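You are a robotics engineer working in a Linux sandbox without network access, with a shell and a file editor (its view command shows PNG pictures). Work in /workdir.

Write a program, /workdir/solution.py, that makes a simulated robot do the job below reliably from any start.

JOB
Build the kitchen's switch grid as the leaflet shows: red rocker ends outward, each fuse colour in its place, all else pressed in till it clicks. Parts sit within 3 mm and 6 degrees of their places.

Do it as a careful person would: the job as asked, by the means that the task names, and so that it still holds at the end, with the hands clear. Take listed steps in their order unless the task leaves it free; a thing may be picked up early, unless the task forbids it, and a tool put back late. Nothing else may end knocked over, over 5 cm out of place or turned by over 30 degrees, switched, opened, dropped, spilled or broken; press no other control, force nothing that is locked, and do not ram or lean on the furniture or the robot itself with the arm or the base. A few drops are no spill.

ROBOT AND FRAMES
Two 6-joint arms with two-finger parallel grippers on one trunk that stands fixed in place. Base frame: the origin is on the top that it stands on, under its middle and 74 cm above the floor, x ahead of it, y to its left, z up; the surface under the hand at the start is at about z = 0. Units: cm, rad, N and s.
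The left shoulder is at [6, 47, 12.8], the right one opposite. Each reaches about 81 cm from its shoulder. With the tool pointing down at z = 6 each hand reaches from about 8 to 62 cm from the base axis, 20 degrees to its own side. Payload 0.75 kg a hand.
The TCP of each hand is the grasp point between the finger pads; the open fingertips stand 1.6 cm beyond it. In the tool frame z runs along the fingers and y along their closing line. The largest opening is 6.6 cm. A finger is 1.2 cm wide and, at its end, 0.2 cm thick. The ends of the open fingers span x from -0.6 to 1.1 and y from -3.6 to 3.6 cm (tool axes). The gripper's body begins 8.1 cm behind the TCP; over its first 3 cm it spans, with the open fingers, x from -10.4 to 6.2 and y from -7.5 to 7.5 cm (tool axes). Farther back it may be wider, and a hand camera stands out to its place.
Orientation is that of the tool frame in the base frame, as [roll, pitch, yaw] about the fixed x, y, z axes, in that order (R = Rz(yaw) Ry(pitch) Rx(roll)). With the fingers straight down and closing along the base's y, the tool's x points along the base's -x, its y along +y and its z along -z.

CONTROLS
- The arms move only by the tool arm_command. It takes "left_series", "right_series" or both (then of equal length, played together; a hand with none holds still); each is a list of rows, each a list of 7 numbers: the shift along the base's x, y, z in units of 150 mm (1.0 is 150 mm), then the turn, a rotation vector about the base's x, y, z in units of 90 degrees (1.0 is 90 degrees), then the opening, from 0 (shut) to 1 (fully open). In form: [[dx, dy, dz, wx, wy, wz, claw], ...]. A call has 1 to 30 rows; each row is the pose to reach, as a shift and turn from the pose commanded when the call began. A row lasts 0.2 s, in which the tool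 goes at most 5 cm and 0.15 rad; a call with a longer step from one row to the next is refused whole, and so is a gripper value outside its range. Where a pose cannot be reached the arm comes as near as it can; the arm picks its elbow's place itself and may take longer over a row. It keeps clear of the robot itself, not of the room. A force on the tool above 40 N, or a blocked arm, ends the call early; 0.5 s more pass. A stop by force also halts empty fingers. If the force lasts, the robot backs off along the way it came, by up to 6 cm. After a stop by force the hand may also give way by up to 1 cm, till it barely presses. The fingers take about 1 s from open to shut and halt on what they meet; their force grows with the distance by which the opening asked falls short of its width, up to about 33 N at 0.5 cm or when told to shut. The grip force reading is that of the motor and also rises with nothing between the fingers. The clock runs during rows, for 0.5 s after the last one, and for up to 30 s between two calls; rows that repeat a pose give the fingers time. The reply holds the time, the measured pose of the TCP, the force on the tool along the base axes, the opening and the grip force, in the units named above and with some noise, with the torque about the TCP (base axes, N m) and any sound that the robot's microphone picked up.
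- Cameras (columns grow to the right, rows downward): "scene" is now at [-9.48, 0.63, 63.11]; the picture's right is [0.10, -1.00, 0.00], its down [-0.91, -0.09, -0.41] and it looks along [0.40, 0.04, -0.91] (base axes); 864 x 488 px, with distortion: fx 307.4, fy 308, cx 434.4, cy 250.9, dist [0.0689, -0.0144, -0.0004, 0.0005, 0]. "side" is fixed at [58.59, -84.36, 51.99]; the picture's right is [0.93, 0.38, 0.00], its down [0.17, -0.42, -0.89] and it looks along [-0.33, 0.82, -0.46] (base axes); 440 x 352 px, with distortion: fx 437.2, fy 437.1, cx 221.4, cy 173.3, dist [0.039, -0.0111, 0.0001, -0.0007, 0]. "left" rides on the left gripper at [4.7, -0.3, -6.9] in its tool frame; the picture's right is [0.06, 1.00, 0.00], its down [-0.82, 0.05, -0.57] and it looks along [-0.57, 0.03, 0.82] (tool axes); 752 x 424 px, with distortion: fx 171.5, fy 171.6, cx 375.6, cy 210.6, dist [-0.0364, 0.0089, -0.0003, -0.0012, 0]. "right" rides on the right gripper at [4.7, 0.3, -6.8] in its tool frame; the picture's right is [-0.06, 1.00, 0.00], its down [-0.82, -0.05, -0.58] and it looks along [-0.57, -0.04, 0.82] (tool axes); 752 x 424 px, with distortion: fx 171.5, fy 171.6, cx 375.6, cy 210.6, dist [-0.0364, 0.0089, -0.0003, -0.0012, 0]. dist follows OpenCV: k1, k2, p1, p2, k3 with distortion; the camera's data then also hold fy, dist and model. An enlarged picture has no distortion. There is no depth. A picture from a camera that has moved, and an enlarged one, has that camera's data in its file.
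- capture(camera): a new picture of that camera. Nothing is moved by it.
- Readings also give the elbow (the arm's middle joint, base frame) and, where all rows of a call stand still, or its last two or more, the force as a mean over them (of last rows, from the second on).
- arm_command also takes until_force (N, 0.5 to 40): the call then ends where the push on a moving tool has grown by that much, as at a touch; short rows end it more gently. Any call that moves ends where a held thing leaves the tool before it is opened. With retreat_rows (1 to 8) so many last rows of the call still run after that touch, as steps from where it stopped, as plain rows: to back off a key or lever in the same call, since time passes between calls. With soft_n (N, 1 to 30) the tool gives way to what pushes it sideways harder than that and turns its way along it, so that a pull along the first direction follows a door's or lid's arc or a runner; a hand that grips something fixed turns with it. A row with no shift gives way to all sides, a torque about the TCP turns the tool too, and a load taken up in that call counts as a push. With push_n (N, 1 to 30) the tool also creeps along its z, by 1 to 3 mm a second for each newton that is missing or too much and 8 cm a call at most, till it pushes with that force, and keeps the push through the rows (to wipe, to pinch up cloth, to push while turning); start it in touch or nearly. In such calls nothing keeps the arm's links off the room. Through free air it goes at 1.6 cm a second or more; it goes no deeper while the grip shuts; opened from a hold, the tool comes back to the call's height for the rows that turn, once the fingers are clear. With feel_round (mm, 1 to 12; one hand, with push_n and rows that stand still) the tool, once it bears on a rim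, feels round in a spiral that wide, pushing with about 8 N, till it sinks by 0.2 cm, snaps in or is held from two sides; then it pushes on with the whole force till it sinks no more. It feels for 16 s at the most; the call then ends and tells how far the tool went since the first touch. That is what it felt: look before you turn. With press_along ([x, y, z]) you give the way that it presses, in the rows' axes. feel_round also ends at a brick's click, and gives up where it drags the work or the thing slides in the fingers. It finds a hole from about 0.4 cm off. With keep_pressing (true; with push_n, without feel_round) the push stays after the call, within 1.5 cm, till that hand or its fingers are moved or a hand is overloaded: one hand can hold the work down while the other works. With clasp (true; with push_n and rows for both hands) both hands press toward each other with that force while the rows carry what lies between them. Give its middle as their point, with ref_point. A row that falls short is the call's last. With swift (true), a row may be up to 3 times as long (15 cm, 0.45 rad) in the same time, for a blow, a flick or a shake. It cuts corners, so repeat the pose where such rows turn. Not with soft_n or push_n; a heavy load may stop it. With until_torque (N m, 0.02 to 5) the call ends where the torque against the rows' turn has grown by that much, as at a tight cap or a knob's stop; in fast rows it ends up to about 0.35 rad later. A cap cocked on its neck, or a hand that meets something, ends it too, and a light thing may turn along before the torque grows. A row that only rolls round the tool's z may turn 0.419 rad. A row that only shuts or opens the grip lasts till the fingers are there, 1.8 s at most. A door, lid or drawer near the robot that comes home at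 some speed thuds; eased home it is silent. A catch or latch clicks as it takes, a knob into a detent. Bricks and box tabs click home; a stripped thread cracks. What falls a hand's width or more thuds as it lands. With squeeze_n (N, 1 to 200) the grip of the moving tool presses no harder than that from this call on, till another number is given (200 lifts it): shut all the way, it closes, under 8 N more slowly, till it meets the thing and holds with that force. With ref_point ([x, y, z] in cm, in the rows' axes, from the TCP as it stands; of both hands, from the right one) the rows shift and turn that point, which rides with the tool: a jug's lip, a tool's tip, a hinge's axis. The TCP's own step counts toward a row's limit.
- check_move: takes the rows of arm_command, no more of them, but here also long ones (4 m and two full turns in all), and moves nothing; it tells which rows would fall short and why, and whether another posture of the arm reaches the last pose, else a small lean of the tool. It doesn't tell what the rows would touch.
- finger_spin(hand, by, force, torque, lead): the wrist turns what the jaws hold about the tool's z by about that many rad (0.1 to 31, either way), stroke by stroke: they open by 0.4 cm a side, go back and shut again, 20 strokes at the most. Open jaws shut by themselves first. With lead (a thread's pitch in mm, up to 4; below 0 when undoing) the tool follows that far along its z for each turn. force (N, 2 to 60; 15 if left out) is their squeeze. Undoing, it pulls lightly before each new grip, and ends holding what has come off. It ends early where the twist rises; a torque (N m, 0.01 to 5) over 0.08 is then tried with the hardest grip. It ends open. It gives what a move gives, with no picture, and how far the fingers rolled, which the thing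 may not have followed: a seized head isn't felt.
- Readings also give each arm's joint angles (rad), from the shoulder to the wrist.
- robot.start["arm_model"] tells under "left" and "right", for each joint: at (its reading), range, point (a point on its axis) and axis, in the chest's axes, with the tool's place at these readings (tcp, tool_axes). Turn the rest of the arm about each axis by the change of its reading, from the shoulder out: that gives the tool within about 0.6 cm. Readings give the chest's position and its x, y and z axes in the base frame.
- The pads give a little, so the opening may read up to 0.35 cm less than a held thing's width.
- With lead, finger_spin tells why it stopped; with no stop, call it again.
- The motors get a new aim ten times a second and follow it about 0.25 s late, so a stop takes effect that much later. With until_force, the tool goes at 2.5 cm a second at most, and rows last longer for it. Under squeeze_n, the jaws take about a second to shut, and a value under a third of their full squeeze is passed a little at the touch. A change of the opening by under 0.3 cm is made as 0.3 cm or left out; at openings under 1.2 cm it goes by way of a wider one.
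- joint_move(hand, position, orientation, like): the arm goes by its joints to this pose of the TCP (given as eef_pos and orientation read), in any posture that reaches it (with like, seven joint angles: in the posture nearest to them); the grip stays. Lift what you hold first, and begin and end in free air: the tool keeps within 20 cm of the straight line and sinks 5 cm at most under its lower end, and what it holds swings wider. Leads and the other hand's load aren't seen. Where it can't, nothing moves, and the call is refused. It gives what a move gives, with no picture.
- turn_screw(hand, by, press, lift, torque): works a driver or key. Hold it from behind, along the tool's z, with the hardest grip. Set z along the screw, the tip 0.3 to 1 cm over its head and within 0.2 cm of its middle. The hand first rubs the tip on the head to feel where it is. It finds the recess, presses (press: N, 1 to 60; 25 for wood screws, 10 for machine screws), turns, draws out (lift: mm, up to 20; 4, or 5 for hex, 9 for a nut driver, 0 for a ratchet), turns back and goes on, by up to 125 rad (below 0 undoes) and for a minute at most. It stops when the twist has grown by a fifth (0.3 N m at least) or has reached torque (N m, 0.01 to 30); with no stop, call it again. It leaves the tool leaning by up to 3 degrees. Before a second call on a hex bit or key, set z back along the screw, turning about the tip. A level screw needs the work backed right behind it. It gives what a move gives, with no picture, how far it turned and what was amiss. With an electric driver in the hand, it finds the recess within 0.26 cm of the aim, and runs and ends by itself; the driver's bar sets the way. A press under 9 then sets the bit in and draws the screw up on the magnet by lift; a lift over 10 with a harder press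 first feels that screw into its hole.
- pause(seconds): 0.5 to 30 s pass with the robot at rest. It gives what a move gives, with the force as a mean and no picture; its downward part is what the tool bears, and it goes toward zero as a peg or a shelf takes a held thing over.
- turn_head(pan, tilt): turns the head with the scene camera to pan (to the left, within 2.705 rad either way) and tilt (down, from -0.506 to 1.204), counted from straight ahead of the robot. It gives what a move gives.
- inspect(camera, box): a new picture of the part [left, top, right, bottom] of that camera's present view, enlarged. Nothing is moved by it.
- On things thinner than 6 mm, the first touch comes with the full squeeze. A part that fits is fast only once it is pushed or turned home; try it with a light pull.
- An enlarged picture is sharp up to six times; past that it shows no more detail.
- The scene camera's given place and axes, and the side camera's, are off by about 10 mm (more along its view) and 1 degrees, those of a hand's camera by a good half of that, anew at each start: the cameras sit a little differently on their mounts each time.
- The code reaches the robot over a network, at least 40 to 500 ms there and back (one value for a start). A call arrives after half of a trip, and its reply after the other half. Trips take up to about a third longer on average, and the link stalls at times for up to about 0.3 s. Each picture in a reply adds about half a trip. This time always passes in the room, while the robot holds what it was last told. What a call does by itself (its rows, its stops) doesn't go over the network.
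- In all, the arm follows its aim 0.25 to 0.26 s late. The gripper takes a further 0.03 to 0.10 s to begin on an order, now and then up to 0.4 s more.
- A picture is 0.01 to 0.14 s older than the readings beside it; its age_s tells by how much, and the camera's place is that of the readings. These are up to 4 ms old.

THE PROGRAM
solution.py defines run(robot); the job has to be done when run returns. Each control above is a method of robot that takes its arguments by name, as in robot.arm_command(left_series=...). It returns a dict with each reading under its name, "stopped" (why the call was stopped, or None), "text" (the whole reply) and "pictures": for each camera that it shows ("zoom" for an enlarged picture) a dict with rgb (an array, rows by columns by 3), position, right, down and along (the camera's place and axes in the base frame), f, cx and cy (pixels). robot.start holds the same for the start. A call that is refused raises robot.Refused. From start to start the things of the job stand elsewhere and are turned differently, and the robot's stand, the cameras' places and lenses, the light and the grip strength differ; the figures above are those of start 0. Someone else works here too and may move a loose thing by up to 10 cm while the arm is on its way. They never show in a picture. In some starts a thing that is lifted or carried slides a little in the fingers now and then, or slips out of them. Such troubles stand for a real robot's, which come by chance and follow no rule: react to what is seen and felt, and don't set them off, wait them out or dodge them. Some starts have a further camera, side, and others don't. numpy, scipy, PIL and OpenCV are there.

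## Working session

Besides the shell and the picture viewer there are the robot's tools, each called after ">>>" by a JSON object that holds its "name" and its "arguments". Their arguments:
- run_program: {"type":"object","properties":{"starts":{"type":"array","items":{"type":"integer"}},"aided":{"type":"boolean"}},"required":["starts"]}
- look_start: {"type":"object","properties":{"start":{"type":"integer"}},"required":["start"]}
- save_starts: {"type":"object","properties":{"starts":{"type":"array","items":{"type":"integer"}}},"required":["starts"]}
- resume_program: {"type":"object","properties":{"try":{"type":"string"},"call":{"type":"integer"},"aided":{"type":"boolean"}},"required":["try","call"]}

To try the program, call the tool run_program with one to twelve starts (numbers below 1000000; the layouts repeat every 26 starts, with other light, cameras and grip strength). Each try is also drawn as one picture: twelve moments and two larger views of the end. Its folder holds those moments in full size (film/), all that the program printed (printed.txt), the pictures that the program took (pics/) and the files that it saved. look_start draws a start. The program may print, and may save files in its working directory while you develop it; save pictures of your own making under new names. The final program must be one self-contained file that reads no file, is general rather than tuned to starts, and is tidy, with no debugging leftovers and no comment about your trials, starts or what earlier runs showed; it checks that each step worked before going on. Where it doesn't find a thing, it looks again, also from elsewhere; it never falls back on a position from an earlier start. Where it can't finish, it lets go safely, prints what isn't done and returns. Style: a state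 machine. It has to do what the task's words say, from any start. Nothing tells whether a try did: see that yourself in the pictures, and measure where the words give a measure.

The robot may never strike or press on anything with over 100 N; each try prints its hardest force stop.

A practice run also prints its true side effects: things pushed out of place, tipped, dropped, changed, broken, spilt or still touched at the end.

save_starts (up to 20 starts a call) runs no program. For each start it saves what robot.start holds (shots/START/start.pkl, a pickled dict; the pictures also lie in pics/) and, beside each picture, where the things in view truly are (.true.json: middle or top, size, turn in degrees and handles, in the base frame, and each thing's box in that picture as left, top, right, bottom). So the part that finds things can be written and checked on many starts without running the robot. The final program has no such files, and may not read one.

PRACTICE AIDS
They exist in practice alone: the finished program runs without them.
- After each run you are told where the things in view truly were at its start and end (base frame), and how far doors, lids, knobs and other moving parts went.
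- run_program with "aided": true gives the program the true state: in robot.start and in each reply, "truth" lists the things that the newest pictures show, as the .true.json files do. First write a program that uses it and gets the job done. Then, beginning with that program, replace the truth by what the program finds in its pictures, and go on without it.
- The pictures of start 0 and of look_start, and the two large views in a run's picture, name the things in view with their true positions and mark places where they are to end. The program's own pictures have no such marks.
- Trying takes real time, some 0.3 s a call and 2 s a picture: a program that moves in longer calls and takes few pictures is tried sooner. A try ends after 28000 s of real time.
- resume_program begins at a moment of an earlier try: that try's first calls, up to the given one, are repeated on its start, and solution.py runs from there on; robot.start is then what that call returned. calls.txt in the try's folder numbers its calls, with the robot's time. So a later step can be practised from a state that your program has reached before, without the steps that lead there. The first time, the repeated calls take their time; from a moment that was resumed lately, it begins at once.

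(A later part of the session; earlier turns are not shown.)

```bash
cd /workdir && cat src/g_world.py
```

```text
# ---------------------------------------------------------------- what is known about the table

STEEP = 0.64    # the sine of the least angle from which a part's pose is seen well


class Relief:
    """The height of everything over the table, on a fine grid."""

    STEP, CORNER, SIZE = 0.125, np.array([-20.0, -80.0]), (800, 1280)

    def __init__(self, placed, under=0):
        self.heights = np.zeros(self.SIZE, np.float32)
        solids = [apply(T, solid.corners) for shape, T in placed for solid in shape.solids]
        for corners in sorted(solids, key=lambda c: c[:, 2].max()):
            cells = ((corners[:, :2] - self.CORNER) / self.STEP * 16).astype(np.int32)[:, ::-1].copy()
            cv2.fillConvexPoly(self.heights, cv2.convexHull(cells), float(corners[:, 2].max()), shift=4)
        self.heights = np.maximum(self.heights, under)
        self.grown = {0: self.heights}

    def at(self, points, margin=0):
        """The greatest height within a margin of the points, or for a negative margin the least."""
        if margin not in self.grown:
            width = 2 * int(round(abs(margin) / self.STEP)) + 1
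            kernel = cv2.getStructuringElement(cv2.MORPH_ELLIPSE if width < 16 else cv2.MORPH_RECT, (width, width))
            self.grown[margin] = (cv2.dilate if margin > 0 else cv2.erode)(self.heights, kernel)
        cells = np.clip(((points[..., :2] - self.CORNER) / self.STEP + 0.5).astype(int), 0, np.array(self.SIZE) - 1)
        return self.grown[margin][cells[..., 0], cells[..., 1]]


def resting_grommet(views, point, others, relief):
    """A grommet's outline hardly shows its lean, so each way in which it could rest there is tried."""
    flat = relief.at(point, 1.6) == relief.at(point, -1.6)
    leans = np.radians((48, 62, 90) if flat else (20, 42, 62, 80, 100, 130, 160))
    stances = [np.eye(3), rot(EX * np.pi), *(rot(EZ * k * np.pi / 7) @ rot(EY * angle) for angle in leans for k in range(14))]
    sightings = []
    for k, R in enumerate(stances):
        T = rested(Thing('grommet', pose(point - R @ SHAPES['grommet'].middle, R)), views[0].T[:3, 3], relief)
        give = 0.003 if k < 2 else 0.04 if flat else 0.1
        sightings.append(Sighting(views, 'grommet', T, others, 0.5, (0.6, 0.6, 0.01 if flat else 0.08, give, give, 0.15)))
    return max(sightings, key=lambda s: s.cover.gain + 0.03 * s.fit.support * s.fit.count + 0.15 * (lean(s.T) < 0.05))


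def alike(thing, T):
    """Of the poses in which a thing looks the same, the one that is turned most like T."""
    if thing.kind == 'grommet' and 0.15 < lean(thing.T) < 3.0:
        T = pose(R=np.array([np.cross(side := unit(np.cross(EZ, thing.T[:3, 2])), thing.T[:3, 2]), side, thing.T[:3, 2]]).T)
    ways = {'switch': 1, 'grommet': 180}.get(thing.kind, 2)
    return max((thing.T @ turn(EZ, 2 * np.pi * k / ways) for k in range(ways)), key=lambda U: (U[:3, :3] * T[:3, :3]).sum())


class World:
    """The things on the table, in the frame of the levelled scene camera."""

    # Height, middle of the search, and the turns that look different from afar.
    LARGE = {'housing': (0, (30, 0), (0, 90)), 'switch board': (0, (32, 27), (-106, -73)),
             'fuse board': (0, (32, -25), (-106, -73)), 'frame': (2.9, (36, 27), (0, 90)), 'plate': (2.7, (36, -25), (0, 90))}
    TILES = list(itertools.product((17.0, 41.0), (-34.0, 0.0, 34.0)))

    def __init__(self, robot, arms):
        self.robot, self.whole = robot, robot.start['pictures']['scene']
        self.cast = colour_cast(self.whole['rgb'])
        self.large, self.loose, self.steps = {}, [], leaflet()
        self.camera = self.barred = self.backdrop = None
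        self.stands, self.misses, self.fumbles = [], [], []
        self.robot_parts = [(ARM_BASE, pose((*arm.chain.shoulder[:2], 0))) for arm in arms] + [(MAST, np.eye(4))]

    @property
    def housing(self):
        return self.large['housing']

    def seats(self, filled):
        return [seat for step in self.steps for seat in step if seat.filled == filled]

    def open_seats(self):
        """The empty seats of the first step that is not finished."""
        return next(filter(None, ([seat for seat in step if not seat.filled] for step in self.steps)), [])

    def seated(self):
        return [Thing(seat.kind, self.housing.T @ seat.poses[0]) for seat in self.seats(True)]

    def landmarks(self):
        return [*self.large.values(), *self.seated()]

    def scenery(self):
        """The landmarks as they look from above."""
        framed = any(seat.kind == 'frame' for seat in self.seats(True))
        return self.landmarks() + [(GLOOM, self.housing.T)] * framed

    def remove(self, thing):
        self.loose = [other for other in self.loose if other is not thing]
        self.large = {kind: other for kind, other in self.large.items() if other is not thing}

    def add(self, thing):
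        if thing.kind in self.LARGE:
            self.large[thing.kind] = thing
        else:
            self.loose.append(thing)

    def fill(self, seat):
        seat.filled = True
        self.loose, self.misses = [part for part in self.loose if self.wanted(kin_of(part.kind))], []

    def wanted(self, kinds):
        return sum(seat.kind in kinds for seat in self.seats(False))

    def possible(self, kind):
        """What a part may be that was taken for this kind, which comes last."""
        return [other for other in kin_of(kind) if other != kind and self.wanted([other])] + [kind]

    def parts_of(self, kinds):
        return [part for part in [*self.loose, *self.large.values()] if part.kind in kinds]

    def candidates(self):
        """The parts that may go in next; if there is none, one that may have been taken for another kind."""
        kinds = [seat.kind for seat in self.open_seats()]
        if not self.parts_of(kinds):
            for part in [part for part in self.parts_of(kin_of(kinds[0])) if not part.sure][-1:]:
                part.kind = kinds[0]
        return sorted(self.parts_of(kinds), key=lambda part: lean(part.T))

    def complete(self):
        """Tells whether all parts of the kin that is due are known."""
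        kinds = kin_of(self.open_seats()[0].kind)
        return len(self.parts_of(kinds)) >= self.wanted(kinds) and bool(self.candidates())

    def on_housing(self, part):
        return np.abs(apply(inv(self.housing.T), part.middle)[:2]).max() < 7.5

    def seat_of(self, part):
        """The empty seat in which a part sits the right way, home or not, if there is one."""
        return next((seat for seat in self.open_seats() if seat.kind == part.kind and seat.takes(self.housing.T, part.T)), None)

    def doubts(self, part):
        return part.failures > 0 or self.on_housing(part)

    def shunned(self, tips):
        """For each tip pose a cost for being like one in which a move or a grip has failed."""
        cost = np.zeros(len(tips))
        for T in self.fumbles:
            near = np.linalg.norm(tips[:, :3, 3] - T[:3, 3], axis=1) < 3.5
            cost += near * np.maximum((tips[:, :3, :3] * T[:3, :3]).sum((1, 2)) - 2.85, 0) * 20
        return cost

    def relief(self, without=None):
        things = [thing for thing in [*self.landmarks(), *self.loose] if thing is not without]
        return Relief(things + self.stands + self.robot_parts, self.backdrop)

    def scene_view(self, point=None, f=1150):
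        direction = EZ if point is None else apply(inv(self.camera), point)
        picture = enlarge(self.robot, 'scene', self.whole, direction, f)
        if self.camera is None:
            self.camera = camera_pose(picture)
        return View(picture, self.camera, self.cast)

    def find_large(self, view, kind, others=()):
        """The best fit of a large thing near its usual place, turned the way that its key or windows show."""
        height, middle, turns = self.LARGE[kind]
        shape, fits = SHAPES[kind], []
        for guess in find_level_thing(view, [(shape, np.eye(4))], height, np.radians(np.arange(*turns, 4)), np.array(middle), 17)[:2]:
            for quarter in range(1 if 'board' in kind else 4):
                T = guess @ turn(EZ, quarter * np.pi / 2)
                spread = (2, 2, 0.3 if self.large else 2, 0.02, 0.02, 0.1)
                fit = Fit([view], [(shape, T)], T, others, (12, 8, 5, 3, 2, 2), spread, 600)
                cover = Cover([view], Thing(kind, fit.T), others, 110)
                fits.append((fit.support + 0.3 * (cover.share(GOLD) + cover.share(HOLE)), fit))
        return max(fits, key=lambda entry: entry[0])[1]

    def level_camera(self, sightings):
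        """Corrects the scene camera so that the large things, given as (thing, fit) pairs, lie level at their heights."""
        pivot = pose((30, 0, 0))
        information, pull = np.diag([1e6, 1e6, 0.3, 3e3, 3e3, 1e6]), np.zeros(6)
        for thing, fit in sightings:
            flat = level(*fit.T[:2, 3], self.LARGE[thing.kind][0], heading(fit.T))
            weight = np.linalg.inv(np.linalg.inv(fit.information + np.eye(6) * 1e-3)[2:5, 2:5] + np.diag([0.04, 0.003, 0.003]) ** 2)
            H = np.block([[np.eye(3), np.cross(np.eye(3), fit.T[:3, 3] - pivot[:3, 3]).T], [np.zeros((3, 3)), np.eye(3)]])[2:5]
            information, pull = information + H.T @ weight @ H, pull + H.T @ weight @ offset(flat, fit.T)[2:5]
        correction = nudged(pivot, np.linalg.solve(information, pull)) @ inv(pivot)
        self.camera = correction @ self.camera
        for thing, fit in sightings:
            thing.T = correction @ fit.T

    def lay_flat(self, view, thing):
        T = level(*thing.T[:2, 3], self.LARGE[thing.kind][0], heading(thing.T))
        others = [other for other in self.landmarks() if other is not thing]
        fit = Fit([view], [(thing.shape, T)], T, others, (6, 4, 2, 2), (1, 1, 0.002, 1e-4, 1e-4, 0.1))
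        thing.T = fit.T
        return fit.support

    def map_table(self):
        """Finds the boards, housing, frame and plate, and levels the scene camera by them."""
        self.camera, self.large = None, {}
        view = self.scene_view(f=640)
        for kind in self.LARGE:
            view.T = self.camera
            fit = self.find_large(view, kind, self.landmarks())
            if fit.support < 0.15:
                raise Trouble(f'the {kind} is not to be seen')
            self.large[kind] = Thing(kind, fit.T)
            if kind == 'housing':
                self.level_camera([(self.housing, fit)])
        groups = [('switch board', 'frame'), ('housing',), ('fuse board', 'plate')]
        views = [self.scene_view(self.large[group[0]].middle + (2, 0, 0), 1250) for group in groups]
        pairs = [(view, self.large[kind]) for view, group in zip(views, groups) for kind in group]
        for reaches in ((10, 6, 3, 2), (3, 2)):
            sightings = []
            for view, thing in pairs:
                view.T = self.camera
                others = [other for other in self.landmarks() if other is not thing]
                sightings.append((thing, Fit([view], [thing], thing.T, others, reaches, (1, 1, 1, 0.02, 0.02, 0.05))))
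            self.level_camera(sightings)
        for view, thing in pairs:
            view.T = self.camera
            support = self.lay_flat(view, thing)
            print(thing.kind, thing.T[:3, 3].round(2), np.degrees(heading(thing.T)).round(1), round(support, 2))  # dev
        self.stands = [(STAND, raised(self.large[kind].T, -self.LARGE[kind][0])) for kind in ('frame', 'plate')]

    def follow(self, thing):
        """Finds a large thing again, with all that is in it, near where it was; only the housing is sure to be level."""
        is_housing = thing is self.housing
        own = [(part.shape, inv(thing.T) @ part.T) for part in [thing, *(self.seated() if is_housing else [])]]
        others = [other for other in (self.large.values() if is_housing else self.landmarks()) if other is not thing]
        spread = (2, 2, 0.002, 1e-4, 1e-4, 0.1) if is_housing else (2, 2, 1, 0.15, 0.15, 0.1)
        view = self.scene_view(thing.middle, 1000)

        def fitted(T):
            return Fit([view], [(shape, T @ U) for shape, U in own], T, others, (14, 9, 5, 3, 2, 2), spread, 600)

        def worth(fit):
            seat = self.seat_of(Thing(thing.kind, fit.T))
            return fit.support * min(fit.count / (80 if is_housing else 380), 1) + 0.05 * (seat is not None)

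        def rating(fit):
            cover = Cover([view], Thing(thing.kind, fit.T), others, 110)
            return worth(fit) + 0.2 * (cover.share(GOLD) + cover.share(HOLE))

        fit = fitted(thing.T)
        if worth(fit) < 0.38:
            yaws = heading(thing.T) + np.radians(np.arange(-45, 46, 5))
            guesses = [T for height in ((0,) if is_housing else (2.0, 6.0))
                       for T in find_level_thing(view, own, height, yaws, thing.T[:2, 3], 13)[:3]]
            in_seat = [raised(self.housing.T @ seat.poses[0], 0.2) for seat in self.open_seats() if seat.kind == thing.kind]
            fit = max([fit, *map(fitted, guesses + in_seat)], key=worth)
            if worth(fit) < 0.38 and not is_housing:
                leans = [np.r_[0, 0, 0, angle * rot(EZ * k * np.pi / 4) @ EX] for angle in (0.3, 0.6) for k in range(8)]
                fit = max([fit, *(fitted(nudged(T, step)) for T in guesses[::3] for step in leans)], key=worth)
            fit = max([fit, *(fitted(fit.T @ turn(EZ, k * np.pi / 2)) for k in (1, 2, 3))], key=rating)
        print('  follow', thing.kind, offset(fit.T, thing.T).round(2), round(fit.support, 2), fit.count)  # dev
        dev_picture(view, [(shape, fit.T @ U) for shape, U in own], others, 'follow')  # dev
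        distance, angle = gap(fit.T, thing.T)
        if worth(fit) > 0.25 and (is_housing or distance + 7 * angle > 0.4):
            thing.T = fit.T
        return worth(fit) > 0.25

    def map_surroundings(self):
        """Bars what is not table top, and takes what is barred behind the boards as rising steeply."""
        view = self.scene_view(f=400)
        cells = np.stack(np.meshgrid(*(np.arange(n // 4) for n in Relief.SIZE), [0], indexing='ij'), -1)[:, :, 0]
        points = cells * 4 * Relief.STEP + (*Relief.CORNER, 0)
        pixels = view.pixels(points)
        tones = view.tones(view.colours(pixels))
        table = (cv2.blur(np.maximum(likeness(tones, MAT), likeness(tones, WOOD)), (3, 3)) > 0.4) & view.shows(pixels)
        table |= cv2.dilate(cv2.remap(view.expected(self.landmarks()), pixels.astype(np.float32), None, cv2.INTER_NEAREST), None) != MAT
        count, labels = cv2.connectedComponents(table.astype(np.uint8))
        table = labels == 1 + np.bincount(labels.ravel(), minlength=count)[1:].argmax()
        barred = cv2.morphologyEx((~table).astype(np.uint8), cv2.MORPH_OPEN, cv2.getStructuringElement(cv2.MORPH_ELLIPSE, (17, 17)))
        depth = cv2.distanceTransform(barred, cv2.DIST_L2, 3) * 4 * Relief.STEP
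        behind = barred * (points[..., 0] > 40) * (points[..., 1] > -24) * np.clip(2 * depth, 9, 30)
        self.barred, self.backdrop = (np.kron(grid, np.ones((4, 4))).astype(np.float32) for grid in (barred, behind))

    def parts_in(self, view, kinds, middle, half, thorough=False):
        """Sightings of parts within a rectangle of the table, each set down on what is under it."""
        kinds, others = [kind for kind in kinds if self.wanted([kind]) and kind not in self.LARGE], self.scenery()
        eye, relief, barred = view.T[:3, 3], Relief(others), Relief(self.robot_parts, self.barred)

        def on_table(points):
            return barred.at(points + (points - eye) * points[..., 2:] / (eye[2] - points[..., 2:]), 0.5) == 0

        axes = [np.arange(m - h, m + h, 0.33) for m, h in zip(middle, half)]
        points = np.stack(np.meshgrid(*axes, [0.0]), -1).reshape(-1, 3)
        points[:, 2] = relief.at(points) + 1.3
        sightings = [s for s in find_parts(view, kinds, points[on_table(points)], others, relief, thorough=thorough)
                     if on_table(s.middle) and not any(coincide(s, part) for part in self.seated())]
        grommets = [resting_grommet([view], s.middle, others, relief) for s in distinct([s for s in sightings if s.kind == 'grommet'])]
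        sightings = distinct(grommets + [s for s in sightings if s.kind != 'grommet'])
        for sighting in sightings:
            sighting.T = rested(sighting, eye, relief)
            sighting.T = alike(sighting, sighting.T)
        return sightings

    def adopt(self, sightings):
        """Keeps the loose parts that are sure, and adds the best sightings, old or new, till each kin has as many as are wanted."""
        kept = [part for part in self.loose if part.sure or not isinstance(part, Sighting)]
        taken = self.misses + [part.middle for part in kept]
        fresh = [s for s in distinct(sightings + [part for part in self.loose if part not in kept])
                 if all(np.linalg.norm(s.middle - point) > 1.3 for point in taken)]
        parts = kept + sorted(fresh, key=lambda s: 2 * s.cover.spill - s.quality - s.fit.support)
        self.loose = [part for kinds in KINS for part in [part for part in parts if part.kind in kinds][:self.wanted(kinds)]]
        for s in self.loose:  # dev
            print('  %-10s' % s.kind, s.middle.round(1), 'tilt %3d' % np.degrees(lean(s.T)), 'q%.2f sup%.2f' % (s.quality, s.fit.support) if s in fresh else 'kept')  # dev

    def survey(self):
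        """Finds anew the loose parts that are still wanted."""
        sightings = [s for middle in self.TILES for s in self.parts_in(self.scene_view((*middle, 1), 1350), SHAPES, middle, (13, 18))]
        self.loose = [part for part in self.loose if part.sure]
        self.adopt(sightings)

    def examine(self, views, part):
        """Corrects a part's pose, and its kind, from close views; tells whether they show it well."""
        others = [thing for thing in [*self.scenery(), *self.loose] if thing is not part]
        eye, kinds, relief = views[0].T[:3, 3], self.possible(part.kind), Relief(self.landmarks())
        if part.kind in self.LARGE:
            return examine_large(views, part, others)
        if part.looks > (unit(eye - part.middle)[2] > STEEP):
            return glance(views[0], part, others)
        best = identified(views, kinds, sighting_near(views, kinds, part, others, relief), others, part)
        resting = rested(best, eye, relief)
        rise = resting[2, 3] - best.T[2, 3]
        print('    examine', len(views), best.kind, 'q%.2f sup%.2f spill%.2f tilt %d' % (best.quality, best.fit.support, best.cover.spill, np.degrees(lean(best.T))), best.spread is ON_TABLE, 'rise %.2f' % rise, (offset(alike(best, part.T), part.T) * (10, 10, 10, 57, 57, 57)).round(1))  # dev
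        dev_picture(views[-1], [best], others, 'examine')  # dev
        if len(views) == 1:
            good, best.T = best.plausible and -0.4 < rise < 1.2, resting
        else:
            each = [Sighting([view], best.kind, best.T, others, 0.15, (0.07, 0.07, 0.07, 0.02, 0.02, 0.02)) for view in views]
            good = rise < 0.8 and sum(s.quality > 0.4 and s.fit.support > 0.18 for s in each) > 1
            print('    each', [(round(float(s.quality), 2), round(s.fit.support, 2)) for s in each])  # dev
        if good:
            part.kind, part.T, part.sure, part.looks = best.kind, alike(best, part.T), best.sure, len(views)
        return good

    def orient(self, arm, view, things, play=np.zeros((6, 6))):
        """Improves an arm's calibration from some things in its camera's view, which may be off by a common nudge.

        play is that nudge's covariance. Returns the motion to where the things are seen, or None if they are not."""
        told, view.riders = arm.calibration.tip(view.q) @ arm.mount, arm.in_view()
        carry = np.block([[np.eye(3), np.cross(np.eye(3), told[:3, 3] - self.housing.middle).T], [np.zeros((3, 3)), np.eye(3)]])
        play = carry @ play @ carry.T
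        doubt = arm.calibration.doubt(view.q, told[:3, 3]) + np.diag([0.05, 0.05, 0.05, 0.002, 0.002, 0.002]) ** 2
        blur, wide = (view.f * (np.trace(C[3:, 3:]) ** 0.5 + np.trace(C[:3, :3]) ** 0.5 / told[2, 3]) for C in (doubt, doubt + play))
        others = [*self.loose, *(thing for thing in self.landmarks() if not any(thing.kind == own.kind for own in things))]
        prior, chance, best = np.linalg.inv(9 * doubt + play), np.random.default_rng(0), None
        most = 2500 if play.any() and arm.held and arm.held.kind in self.LARGE else 500
        for attempt in range(16 if blur > 24 else 6 if play.any() else 3):
            view.T = nudged(told, chance.multivariate_normal(np.zeros(6), doubt + play) * (attempt > 0))
            reach = int(np.clip(wide if attempt else blur, 7, 24))
            fit = Fit([view], things, view.T, others, (reach, reach * 2 // 3, reach // 3 + 2, 3, 2, 2), prior, most)
            if best is None or fit.support > best[0].support:
                best = fit, view.T @ inv(fit.T) @ view.T
            if fit.support > 0.4 or (fit.count < 25 and blur < 24):
                break
        fit, seen = best
        print('    orient', arm.hand, 'housing' if play.any() else '', 'blur %d tries %d sup %.2f n %d' % (blur, attempt, fit.support, fit.count), (offset(seen, told) * (10, 10, 10, 1e3, 1e3, 1e3)).round(1))  # dev
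        view.T = told
        if fit.support < 0.25 or fit.count < (50 if play.any() else 80):
            return None
        arm.calibration.learn(view.q, arm.mount, seen, np.linalg.solve(np.eye(6) + fit.information @ play, fit.information))
        view.T = arm.calibration.tip(view.q) @ arm.mount
        return view.T @ inv(nudged(told, np.linalg.solve(fit.information + prior, fit.information @ offset(seen, told))))


def sighting_near(views, kinds, part, others, relief):
    """The best fit of a part at about its place: as it was known, unless the views show it otherwise."""
    kinds = [kind for kind in kinds if family_of(kind) == family_of(part.kind)]
    points = part.middle + np.c_[square_grid(16, 0.33).reshape(-1, 2), np.zeros(256)]
    found = [s for view in views for s in find_parts(view, kinds, points, others, relief, 1, 4, True)]
    if len(views) > 1:
        found = [best_sighting(views, kinds, [shifted(s.T, depth * unit(s.middle - s.eye)) for depth in (-1.2, -0.6, 0, 0.6, 1.2)],
                               [], others, relief) for s in found]
    known = best_sighting(views, kinds, [part.T], [], others, relief)
    best = finest([known, *found])
    best = known if known.score > 0.95 * best.score else best
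    if part.kind == 'grommet':
        return finest([resting_grommet(views, best.middle, others, relief), best][:len(views)])
    return best


def examine_large(views, part, others):
    """Fits the frame or the plate, also one window further to each side or turned round, where it would look much the same."""
    def fitted(T):
        return Fit(views, [(part.shape, T)], T, others, (16, 10, 6, 3, 2, 2), (0.5, 0.5, 0.3, 0.03, 0.03, 0.05))

    first = fitted(part.T)
    fits = [first, *(fitted(first.T @ pose(side * (COLUMNS[1] - COLUMNS[0]) * EX)) for side in (-1, 1))]
    fit = max(fits, key=lambda f: f.support + Cover(views, Thing(part.kind, f.T), others, 60).share(part.shape.colours[0]))
    if part.kind == 'plate' and (turned := fitted(fit.T @ HALF_TURN)).support > fit.support + 0.05:
        fit = turned
    print('    turned', part.kind == 'plate' and round(turned.support, 2))  # dev
    print('    examine', len(views), part.kind, 'sup', np.round([f.support for f in fits], 2), (offset(fit.T, part.T) * (10, 10, 10, 57, 57, 57)).round(1))  # dev
    dev_picture(views[-1], [(part.shape, fit.T)], others, 'examine')  # dev
    seen = fit.support > 0.28 - 0.04 * (len(views) - 1)
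    if seen:
        part.T, part.looks = fit.T, max(part.looks, len(views))
    return seen


def glance(view, part, others):
    """Shifts a part that has been measured in better views, only across the line of sight; tells whether it is there."""
    axes = np.kron(np.eye(2), sight_axes(unit(part.middle - view.T[:3, 3])))
    sighting = Sighting([view], part.kind, part.T, others, 0.3, axes @ np.diag(np.power((0.15, 0.1, 0.02, 0.01, 0.01, 0.01), -2.0)) @ axes.T)
    print('    glance', part.kind, 'q%.2f sup%.2f' % (sighting.quality, sighting.fit.support), (offset(sighting.T, part.T) * (10, 10, 10, 57, 57, 57)).round(1))  # dev
    dev_picture(view, [sighting], others, 'glance')  # dev
    if sighting.plausible:
        part.T = sighting.T
    return sighting.quality > 0.3


def coincide(sighting, part):
    """Tells whether a sighting is only that of a part which is in its seat."""
    aside = np.linalg.norm(np.cross(part.middle - sighting.middle, unit(part.middle - sighting.eye)))
    return sighting.kind in kin_of(part.kind) and aside < 1.0 and lean(sighting.T) < 0.5


def distinct(sightings):
    """The good sightings, without those that lie where a better one does."""
    kept = []
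    for sighting in sorted(sightings, key=lambda s: -s.score):
        room = [(sighting.shape.radius + other.shape.radius) * 0.4
                - np.linalg.norm(np.cross(sighting.middle - other.middle, unit(other.middle - other.eye))) for other in kept]
        if sighting.plausible and max(room, default=-1) < 0:
            kept.append(sighting)
    return kept
```

```bash
cd /workdir && cat src/b_things.py src/d_search.py
```

```text
# ---------------------------------------------------------------- the things of the job (cm)

MAT, WOOD, WHITE, GREY, SILVER, SLATE, BLACK, RED, BROWN, GOLD, HOLE, METAL, FINGER, SHADED, UNKNOWN = range(15)

COLUMNS = (-4.2, -1.4, 1.4, 4.2)     # x of the four ways in the housing's frame; the key corner is at +x, +y
ROW = 3.1                            # y of the switch row; the fuse row lies opposite
HOLES = (-3.4, 3.4)
FLOOR, POST_TOP, FRAME_TOP, RIM = 2.0, 5.6, 6.4, 6.7
BEZEL_TOP = 1.17                     # over the underside of a module's flange
BOARD_TOP = 1.2


def housing_shape():
    inside = 14.1
    solids = [prism(centred(18, 18), 0, 1.6, WOOD), prism(centred(inside, inside), 1.6, FLOOR, WHITE)]
    solids += pierced(14.6, -7.3, 7.3, [([0], 0, inside, inside)], 1.6, RIM, WHITE)
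    solids += [prism(centred(1.4, 1.4, x, y), FLOOR, POST_TOP, WHITE) for x in (-6.35, 6.35) for y in (-6.35, 6.35)]
    solids += [prism(circle(1.96, x), FLOOR - 0.01, FLOOR + 0.005, HOLE) for x in HOLES]
    solids.append(prism([(7.05, 5.95), (7.05, 7.05), (5.95, 7.05)], POST_TOP, FRAME_TOP, GOLD))
    return Shape(solids, 0.4)


def frame_shape():
    solids = pierced(13.9, -6.95, 6.95, [(COLUMNS, y, 2.3, 4.1) for y in (-ROW, ROW)], -0.8, 0, SLATE)
    solids[-1] = prism([(-6.95, 5.15), (6.95, 5.15), (6.95, 5.9), (5.9, 6.95), (-6.95, 6.95)], -0.8, 0, SLATE)
    stripe = prism([(6.6, 5.5), (6.75, 5.7), (5.7, 6.75), (5.5, 6.6)], 0, 0.01, GOLD)
    return Shape(solids + [stripe], 0.4)


def plate_shape():
    windows = [(COLUMNS, -ROW, 2.24, 2.7), (COLUMNS, ROW, 2.24, 3.52)]
    return Shape(pierced(14.8, -7.4, 7.4, windows, -0.55, 0, SILVER), 0.4)


def module_solids():
    solids = [prism(centred(1.9, 3.7), -2.4, -2.17, GREY, centred(2.2, 4.0)), prism(centred(2.2, 4.0), -2.17, 0, GREY),
              prism(centred(2.5, 4.6), 0, 0.25, WHITE)]
    for side, y in itertools.product((-1, 1), (-1.01, 1.01)):
        place = pose((1.1 * side, y, -1.725), rot(EY * side * np.pi / 2))
        solids.append(prism(circle(0.52, n=8), 0, 0.01, GOLD).moved(place))
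    return solids


def switch_shape():
    rocker = pose((0, 0, 1.407), rot(EX * 0.126))
    ends = [prism(rectangle(-0.75, 0.75, a, b), -0.4, 0, colour).moved(rocker)
            for a, b, colour in ((-1.135, 0.416, WHITE), (0.416, 1.135, RED))]
    return Shape(module_solids() + [prism(centred(2.1, 3.4), 0.25, BEZEL_TOP, WHITE)] + ends, 0.2)


def holder_shape():
    bezel = pierced(2.1, -1.275, 1.275, [([0], 0, 1.15, 1.7)], 0.25, BEZEL_TOP, WHITE)
    return Shape(module_solids() + bezel + [prism(centred(1.15, 1.7), 0.25, 0.5, HOLE)], 0.2)


def carrier_shape(colour):
    sideways = pose(R=np.array([EY, EZ, EX]).T)
    stem = [bar.moved(sideways) for bar in pierced(1.62, -2.35, 0, [([0], -1.1, 0.8, 2.15)], -0.51, 0.51, colour)]
    return Shape(stem + [prism(centred(0.65, 1.2), -2.6, -2.35, colour, centred(1.02, 1.62)),
                         prism(centred(1.35, 1.94), 0, 0.95, colour), prism(circle(0.5, n=6), -2.1, -0.1, METAL)], 0.15)


def grommet_shape():
    return Shape([prism(circle(1.5), -0.6, -0.35, BLACK, circle(1.9)), prism(circle(1.9), -0.35, 0, BLACK),
                  prism(circle(2.6), 0, 0.8, BLACK), prism(circle(2.6), 0.8, 0.9, BLACK, circle(2.4))], 0.3)


def switch_board_shape():
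    return Shape([prism(centred(23, 28), 0, BOARD_TOP, WOOD)], 0.5)


def fuse_board_shape():
    rack = pierced(20, -12.6, -9.8, [((-8.1, -2.7, 2.7, 8.1), -11.2, 1.16, 1.75)], BOARD_TOP, 2.4, WOOD)
    return Shape([prism(centred(23, 28), 0, BOARD_TOP, WOOD)] + rack, 0.5)


@functools.lru_cache(maxsize=64)
def fingers_shape(opening):
    """Two wedges in the tip frame: the tool's frame, moved to the middle between the finger ends."""
    solids = []
    for side in (-1, 1):
        root, tip = (rectangle(x0, x1, *sorted(side * (opening / 2 + y) for y in ys))
                     for x0, x1, *ys in ((-2.58, 1.57, 0.6, 2.81), (-0.5, 0.5, -0.01, 0.16)))
        solids.append(prism(root, -5.6, 0, FINGER, tip))
    return Shape(solids, 0.1)


FUSES = {'red fuse': RED, 'brown fuse': BROWN, 'black fuse': BLACK}
SHAPES = {'housing': housing_shape(), 'frame': frame_shape(), 'plate': plate_shape(), 'grommet': grommet_shape(),
          'switch board': switch_board_shape(), 'fuse board': fuse_board_shape(), 'switch': switch_shape(),
          'holder': holder_shape(), **{kind: carrier_shape(colour) for kind, colour in FUSES.items()}}
ARM_BASE = Shape([prism(circle(21.5), 0, 6, FINGER), prism(circle(19.5), 6, 18, FINGER)])
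MAST = Shape([prism(circle(9, 3), 0, 9, FINGER), prism(circle(7, 1), 9, 40, FINGER)])
STAND = Shape([prism(centred(12.5, 12.5), 0, 2.1, WOOD)])    # the rails under the frame and the plate
GLOOM = Shape([prism(centred(14, 14), 5.3, 5.4, SLATE)])     # the dark that shows through the seated frame's windows
HALF_TURN = turn(EZ, np.pi)


class Thing:
    """Something on the table: its kind and its pose.

    sure tells whether a close look has shown the kind, and looks from how many close views the pose comes.
    After failures to see or to grip it, it is not taken before two views agree on it."""

    def __init__(self, kind, T, sure=False):
        self.kind, self.T, self.sure = kind, T, sure
        self.looks = self.failures = 0

    @property
    def shape(self):
        return SHAPES[self.kind]

    @property
    def middle(self):
        return apply(self.T, self.shape.middle)

    def __iter__(self):
        return iter((self.shape, self.T))


class Seat:
    """Where a part belongs in the housing's frame.

    depth is how far the part travels once it has entered, play how high it may stand before it is pressed home,
    and stages are the heights at which it is lined up on its way down."""

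    def __init__(self, kind, position, depth, play, stages, ways=1):
        self.kind, self.depth, self.play, self.stages = kind, depth, play, (*stages, depth + 0.35)
        self.poses = np.array([level(*position, 2 * np.pi * k / ways) for k in range(ways)])
        self.filled = False

    def nearest(self, housing, T):
        """Of the poses that the part may have in this seat, the one that is turned most like T."""
        candidates = housing @ self.poses
        return candidates[(candidates[:, :3, :3] * T[:3, :3]).sum((1, 2)).argmax()]

    def takes(self, housing, T):
        """Tells whether a part at this pose has entered the seat."""
        step = offset(T, self.nearest(housing, T))
        return np.hypot(*step[:2]) < 0.4 and -0.6 < step[2] < self.play + 0.15 and lean(T) < 0.12 and abs(step[5]) < 0.2


def leaflet():
    """The steps of the job, each a list of seats."""
    fuses = ('brown fuse', 'red fuse', 'brown fuse', 'black fuse')
    return [[Seat('grommet', (x, 0, FLOOR), 0.6, 0.35, (6.2,), 24) for x in HOLES],
            [Seat('frame', (0, 0, FRAME_TOP), 1.1, 0.2, (3.4,))],
            [Seat('switch', (x, ROW, FRAME_TOP), 2.4, 0.9, (4.4,)) for x in COLUMNS],
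            [Seat('holder', (x, -ROW, FRAME_TOP), 2.4, 0.9, (4.4,), 2) for x in COLUMNS],
            [Seat(kind, (x, -ROW, FRAME_TOP + BEZEL_TOP), 2.6, 0.45, (4.4,), 2) for kind, x in zip(fuses, COLUMNS)],
            [Seat('plate', (0, 0, RIM + 0.55), 0.87, 0.5, (3.9, 2.3))]]


# ---------------------------------------------------------------- finding things in pictures

def square_grid(count, step):
    """Points (x, y) of a grid about the origin, as an array of rows and columns."""
    line = (np.arange(count) - (count - 1) / 2) * step
    return np.stack(np.meshgrid(line, line), -1)


def sight_axes(rays):
    """For each ray a rotation whose z runs along it."""
    side = unit(np.cross(rays, np.where(np.abs(rays[..., :1]) < 0.9, EX, EY)))
    return np.stack([side, np.cross(rays, side), rays], -1)


class Cover:
    """How a thing's colours agree with the pixels that it would cover in some views, apart from what the others hide."""

    def __init__(self, views, thing, others=(), count=40):
        step, samples = 2 * thing.shape.radius / count, []
        for view in views:
            eye = view.T[:3, 3]
            points = thing.middle + square_grid(count, step).reshape(-1, 2) @ sight_axes(unit(thing.middle - eye))[:, :2].T
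            pixels, rays = view.pixels(points), unit(points - eye)
            (length, colour), (beyond, behind) = trace([thing], eye, rays)[:2], view.trace(others, rays)[:2]
            samples.append((view.tones(view.colours(pixels[None])[0]), colour, behind, length < beyond, view.shows(pixels)))
        tones, colour, behind, in_front, shown = map(np.concatenate, zip(*samples))
        own, around = in_front & shown, ~in_front & np.isin(behind, (WOOD, UNKNOWN)) & shown
        self.colour, self.area = colour[own], own.sum() * step ** 2 / len(views)
        self.match = likeness(tones[own], self.colour)
        ground = np.max([likeness(tones, MAT), likeness(tones, WOOD) * np.where(behind == WOOD, 1, 0.4),
                         0.7 * likeness(tones, behind) * (behind != UNKNOWN)], 0)[own]
        self.gain = float((1.4 * self.match - 0.4 - 0.8 * ground).sum() * step ** 2 / len(views))
        self.spill = float(likeness(tones[around], thing.shape.colours[0]).sum() / (around.sum() + 50))

    def share(self, colour):
        return float(self.match[self.colour == colour].sum() / ((self.colour == colour).sum() + 1))


def find_level_thing(view, placed, height, yaws, middle, span):
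    """Level poses within span of the middle where some shapes go best with the view's colours, the best first."""
    eye, step = view.T[:3, 3], 0.5
    top = height + placed[0][0].high[2]
    count = int(2 * placed[0][0].radius / step) + 12
    around = square_grid(count + int(2 * span / step), step)
    pixels = view.pixels(np.dstack([around + middle, np.full(around.shape[:2], top)]))
    tones, shown = view.tones(view.colours(pixels)), view.shows(pixels)
    evidence = {colour: 2 * likeness(tones, colour) - 1 for colour in (SLATE, SILVER)}
    evidence[WOOD] = likeness(tones, WOOD) - likeness(tones, MAT)
    evidence[WHITE] = 2 * np.maximum(likeness(tones, WHITE), likeness(tones, GREY)) - 1
    rays = unit(np.c_[square_grid(count, step).reshape(-1, 2) + middle, np.full(count ** 2, top)] - eye)
    found = []
    for yaw in yaws:
        colours = trace([(shape, level(*middle, height, yaw) @ T) for shape, T in placed], eye, rays)[1].reshape(count, count)
        scores, area = 0, 0
        for colour in evidence.keys() & set(colours.ravel()):
            inside = (colours == colour).astype(np.float32)
            near = cv2.dilate(inside, np.ones((7, 7)))
            scores = scores + cv2.matchTemplate((evidence[colour] * shown).astype(np.float32), 2 * inside - near, cv2.TM_CCORR)
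            area += near.sum()
        _, score, _, corner = cv2.minMaxLoc(scores)
        found.append((score / area, level(*(middle + np.array(corner) * step - span), height, yaw)))
    return [T for _, T in sorted(found, key=lambda entry: -entry[0])]


class Templates:
    """Small pictures of a part from all sides, for a first guess at its pose."""

    SIDE = 22

    def __init__(self, shape, colours):
        self.shape, self.step = shape, (2 * shape.radius + 0.3) / self.SIDE
        count = 3 * self.SIDE
        grid = square_grid(count, self.step / 3).reshape(-1, 2)
        heights = 1 - (np.arange(180) + 0.5) / 90
        angles = np.arange(180) * np.pi * (3 - 5 ** 0.5)
        sights = np.c_[np.sqrt(1 - heights ** 2)[:, None] * np.c_[np.cos(angles), np.sin(angles)], heights]
        pictures, turns = [], []
        for axes in sight_axes(sights[sights[:, 0] > 0]):
            eye = shape.middle - 35 * axes[:, 2]
            colour = trace([(shape, np.eye(4))], eye, unit(35 * axes[:, 2] + grid @ axes[:, :2].T))[1].reshape(count, count)
            layers = np.dstack([colour == c for c in colours] + [colour != UNKNOWN]).astype(np.float32)
            for angle in np.arange(0, 360, 15):
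                spin = cv2.getRotationMatrix2D(((count - 1) / 2, (count - 1) / 2), float(-angle), 1)
                pictures.append(cv2.resize(cv2.warpAffine(layers, spin, (count, count)), (self.SIDE, self.SIDE),
                                           interpolation=cv2.INTER_AREA).ravel())
                turns.append(rot(EZ * np.radians(angle)) @ axes.T)
        self.pictures, self.turns = np.array(pictures), np.array(turns)

    def guesses(self, view, layers, points, ups, most, each):
        """For the best few of the points: the likeliest poses of a part whose middle lies there, first
        in any turn and then in the stances that have one of the ups upward."""
        axes = sight_axes(unit(points - view.T[:3, 3]))
        grid = square_grid(self.SIDE, self.step).reshape(-1, 2)
        pixels = view.pixels(points[:, None] + grid @ axes[:, :, :2].transpose(0, 2, 1)).astype(np.float32)
        patches = cv2.remap(layers, pixels, None, cv2.INTER_LINEAR).reshape(len(points), -1)
        scores = patches @ self.pictures.T * self.step ** 2
        groups = []
        while len(groups) < most and scores.max() > 0.05 * self.shape.radius ** 2:
            apart = np.linalg.norm(points - points[scores.max(1).argmax()], axis=1)
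            near = np.flatnonzero(apart < 0.3 * self.shape.radius)
            best, where = scores[near].max(0), near[scores[near].argmax(0)]
            turns = axes[where] @ self.turns
            found = poses(points[where] - turns @ self.shape.middle, turns)
            standing = [k for up in ups for k in self.unlike(np.where(turns[:, 2] @ up > 0.96, best, -np.inf), 2)
                        if best[k] > best.max() - 0.25 * self.shape.radius ** 2]
            groups.append((found[self.unlike(best, each)], found[standing]))
            scores[apart < 0.8 * self.shape.radius] = -np.inf
        return groups

    def unlike(self, scores, count):
        """The numbers of the best pictures that differ clearly in their turn."""
        scores, numbers = scores.copy(), []
        while len(numbers) < count and scores.max() > -np.inf:
            numbers.append(scores.argmax())
            for alike in (self.turns[numbers[-1]], self.turns[numbers[-1]] * (-1, -1, 1)):
                scores[(self.turns * alike).sum((1, 2)) > 1 + 2 * np.cos(0.5)] = -np.inf
        return numbers


FAMILIES = {'module': (WHITE, GREY), 'grommet': (BLACK,), **{kind: (colour, METAL) for kind, colour in FUSES.items()}}


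def stances(x_lean, y_lean):
    """What is upward in a part's frame as it stands on its foot, its head or one of its sides."""
    sides = [rot(axis * way * np.radians(angle)) @ EZ for axis, angle in ((EY, x_lean), (EX, y_lean)) for way in (-1, 1)]
    return np.array([EZ, -EZ, *sides])


UPS = {'module': stances(86, 88), 'grommet': stances(90, 62), **dict.fromkeys(FUSES, stances(86, 86))}
FREE, ON_TABLE = (1, 1, 1, 0.3, 0.3, 0.3), (0.8, 0.8, 0.02, 0.006, 0.006, 0.3)
KINS = (('grommet',), ('frame',), ('switch', 'holder'), tuple(FUSES), ('plate',))


def kin_of(kind):
    """The kinds that can be taken for this one."""
    return next(kinds for kinds in KINS if kind in kinds)


def family_of(kind):
    return 'module' if kind in ('switch', 'holder') else kind


@functools.lru_cache(maxsize=None)
def templates(family):
    if family in FUSES and family != 'red fuse':
        return templates('red fuse')
    return Templates(SHAPES['holder' if family == 'module' else family], FAMILIES[family])


class Sighting(Thing):
    """A small part fitted to some views, with a score for how much of them it explains."""

    def __init__(self, views, kind, T, others, reach=0.5, spread=FREE):
        shape, self.eye = SHAPES[kind], views[0].T[:3, 3]
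        scale = views[0].f / np.linalg.norm(apply(T, shape.middle) - self.eye)
        first = int(np.clip(reach * scale, 3, 22))
        self.fit = Fit(views, [(shape, T)], T, others, (first, (first + 2) // 2, (first + 8) // 4, 2), spread, 260)
        super().__init__(kind, self.fit.T)
        self.cover, self.spread = Cover(views, self, others), spread
        self.score = self.cover.gain + self.cover.area * (0.8 * self.fit.support + 0.1 * (spread is ON_TABLE) * (1 + (kind in FUSES)))
        self.quality = self.score / max(self.cover.area, 0.6 * shape.radius ** 2)
        self.plausible = self.quality > 0.55 and self.fit.support > 0.2 and self.cover.spill < 0.1 + 0.7 * self.fit.support * self.quality


def finest(sightings):
    return max(sightings, key=lambda sighting: sighting.score)


def rested(thing, eye, relief):
    """The thing's pose, slid along the line of sight to the nearest place where it touches what is under it."""
    depths, sight = np.arange(-5, 5, 0.025), unit(thing.middle - eye)
    points = apply(thing.T, thing.shape.corners) + depths[:, None, None] * sight
    free = (points[..., 2] >= relief.at(points, -0.4)).all(1)
    return shifted(thing.T, sight * min(depths[free & ~np.r_[free[1:], False]], key=abs, default=depths[0]))


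def toppled(kind, T):
    """The turn of a part in the stance nearest to a pose."""
    ups = UPS[family_of(kind)]
    up = T[:3, :3] @ ups[(ups @ T[2, :3]).argmax()]
    return rot(unit(np.cross(up, EZ)) * np.arccos(min(up[2], 1))) @ T[:3, :3]


def standing(views, kind, T, others, relief):
    """The sighting of a part in the stance nearest to a pose, as a list that is empty if it cannot stand there."""
    shape, R, eye = SHAPES[kind], toppled(kind, T), views[0].T[:3, 3]
    T = pose(apply(T, shape.middle) - R @ shape.middle, R)
    for reach in (0.5, 0.25):
        sighting = Sighting(views, kind, rested(Thing(kind, T), eye, relief), others, reach, ON_TABLE)
        T = sighting.T
        if abs(rested(sighting, eye, relief)[2, 3] - T[2, 3]) < 0.15:
            borne = relief.at(sighting.middle, 0.4) > apply(T, shape.corners)[:, 2].min() - 0.15
            return [sighting] if borne else []
    return []


def best_sighting(views, kinds, free, stood, others, relief):
    """The best fit of a part of one of some kinds, from guesses at its pose: in any turn, and in its stances."""
    kind = kinds[-1]
    best = finest(Sighting(views, kind, T, others) for T in free)
    if kind != 'grommet' and best.quality > 0.25:
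        best = finest([best, *(s for T in [best.T, *stood] for s in standing(views, kind, T, others, relief))])
    if kind != 'grommet' and best.quality > 0.5 and best.spread is FREE:
        about_middle = [pose(best.shape.middle) @ turn(axis, angle) @ pose(-best.shape.middle)
                        for axis, angle in ((EZ, -1), (EZ, -0.5), (EZ, 0.5), (EZ, 1), (EX, -0.3), (EX, 0.3), (EY, -0.3), (EY, 0.3))]
        best = finest([best, *(Sighting(views, kind, best.T @ T, others) for T in about_middle)])
    if family_of(kind) == 'module' and best.quality > 0.5:
        best = variants(views, kinds, best, others)[0]
    return best


def variants(views, kinds, sighting, others):
    """The part as each of some kinds, and as a switch either way round, the likeliest first."""
    found = [Sighting(views, kind, sighting.T @ T, others, 0.25, sighting.spread) for kind in kinds
             for T in [np.eye(4), HALF_TURN][:1 + (kind == 'switch')]]
    for variant in found:
        if variant.kind not in FUSES:
            variant.score += 2 * variant.cover.share(RED) + variant.cover.share(HOLE)
    return sorted(found, key=lambda s: -s.score)


def identified(views, kinds, sighting, others, known):
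    """The sighting as the kind that the views clearly show, or else as the thing that it was known for."""
    found = variants(views, kinds, sighting, others)
    close = [s for s in found if s.score > found[0].score - max(0.5, 0.06 * found[0].score)]
    best = max(close, key=lambda s: (s.kind == known.kind, s.T[:3, 1] @ known.T[:3, 1]))
    best.sure = len(close) == 1 or (known.sure and best.kind == known.kind)
    print('    variants', [(s.kind, round(float(s.score), 2)) for s in found])  # dev
    return best


def find_parts(view, kinds, points, others, relief, most=6, each=5, thorough=False):
    """Sightings of small parts whose middles lie at about some of the points; if thorough, also in front of the others."""
    eye = view.T[:3, 3]
    scale = view.f / np.median(np.linalg.norm(points - eye, axis=1))
    pixels = view.pixels(points)
    points, pixels = points[view.shows(pixels)], pixels[view.shows(pixels)].astype(int)
    if not len(points):
        return []
    tones = view.tones(view.image)
    ground = np.maximum(likeness(tones, MAT), likeness(tones, WOOD))
    expected = view.expected(others)
    explained = (expected != MAT) * (likeness(tones, expected) if thorough else np.float32(1))
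    free = 1 - cv2.dilate(explained, None)
    sightings = []
    for family in dict.fromkeys(map(family_of, kinds)):
        layers = np.dstack([1.4 * likeness(tones, colour) for colour in FAMILIES[family]] + [-0.4 - 0.8 * ground]) * free[..., None]
        width = int(scale * (2.2 if family == 'module' else 1.3))
        filled = layers[..., :-1].max(2) if family == 'module' else layers[..., 0]
        likely = cv2.blur(filled * (1 - ground), (width, width)) - 1.2 * cv2.blur(filled * (1 - ground), (5 * width, 5 * width))
        likely = likely[pixels[:, 1], pixels[:, 0]]
        chosen = np.argsort(-likely)[:min(700, (likely > (0.45 if family == 'module' else 0.3)).sum())]
        if not len(chosen):
            continue
        layers = cv2.GaussianBlur(layers, (0, 0), 0.35 * scale * templates(family).step)
        members = [kind for kind in kinds if family_of(kind) == family]
        for loose, stood in templates(family).guesses(view, layers, points[chosen], UPS[family], most, each):
            sightings.append(best_sighting([view], members, loose, stood, others, relief))
    return sightings
```

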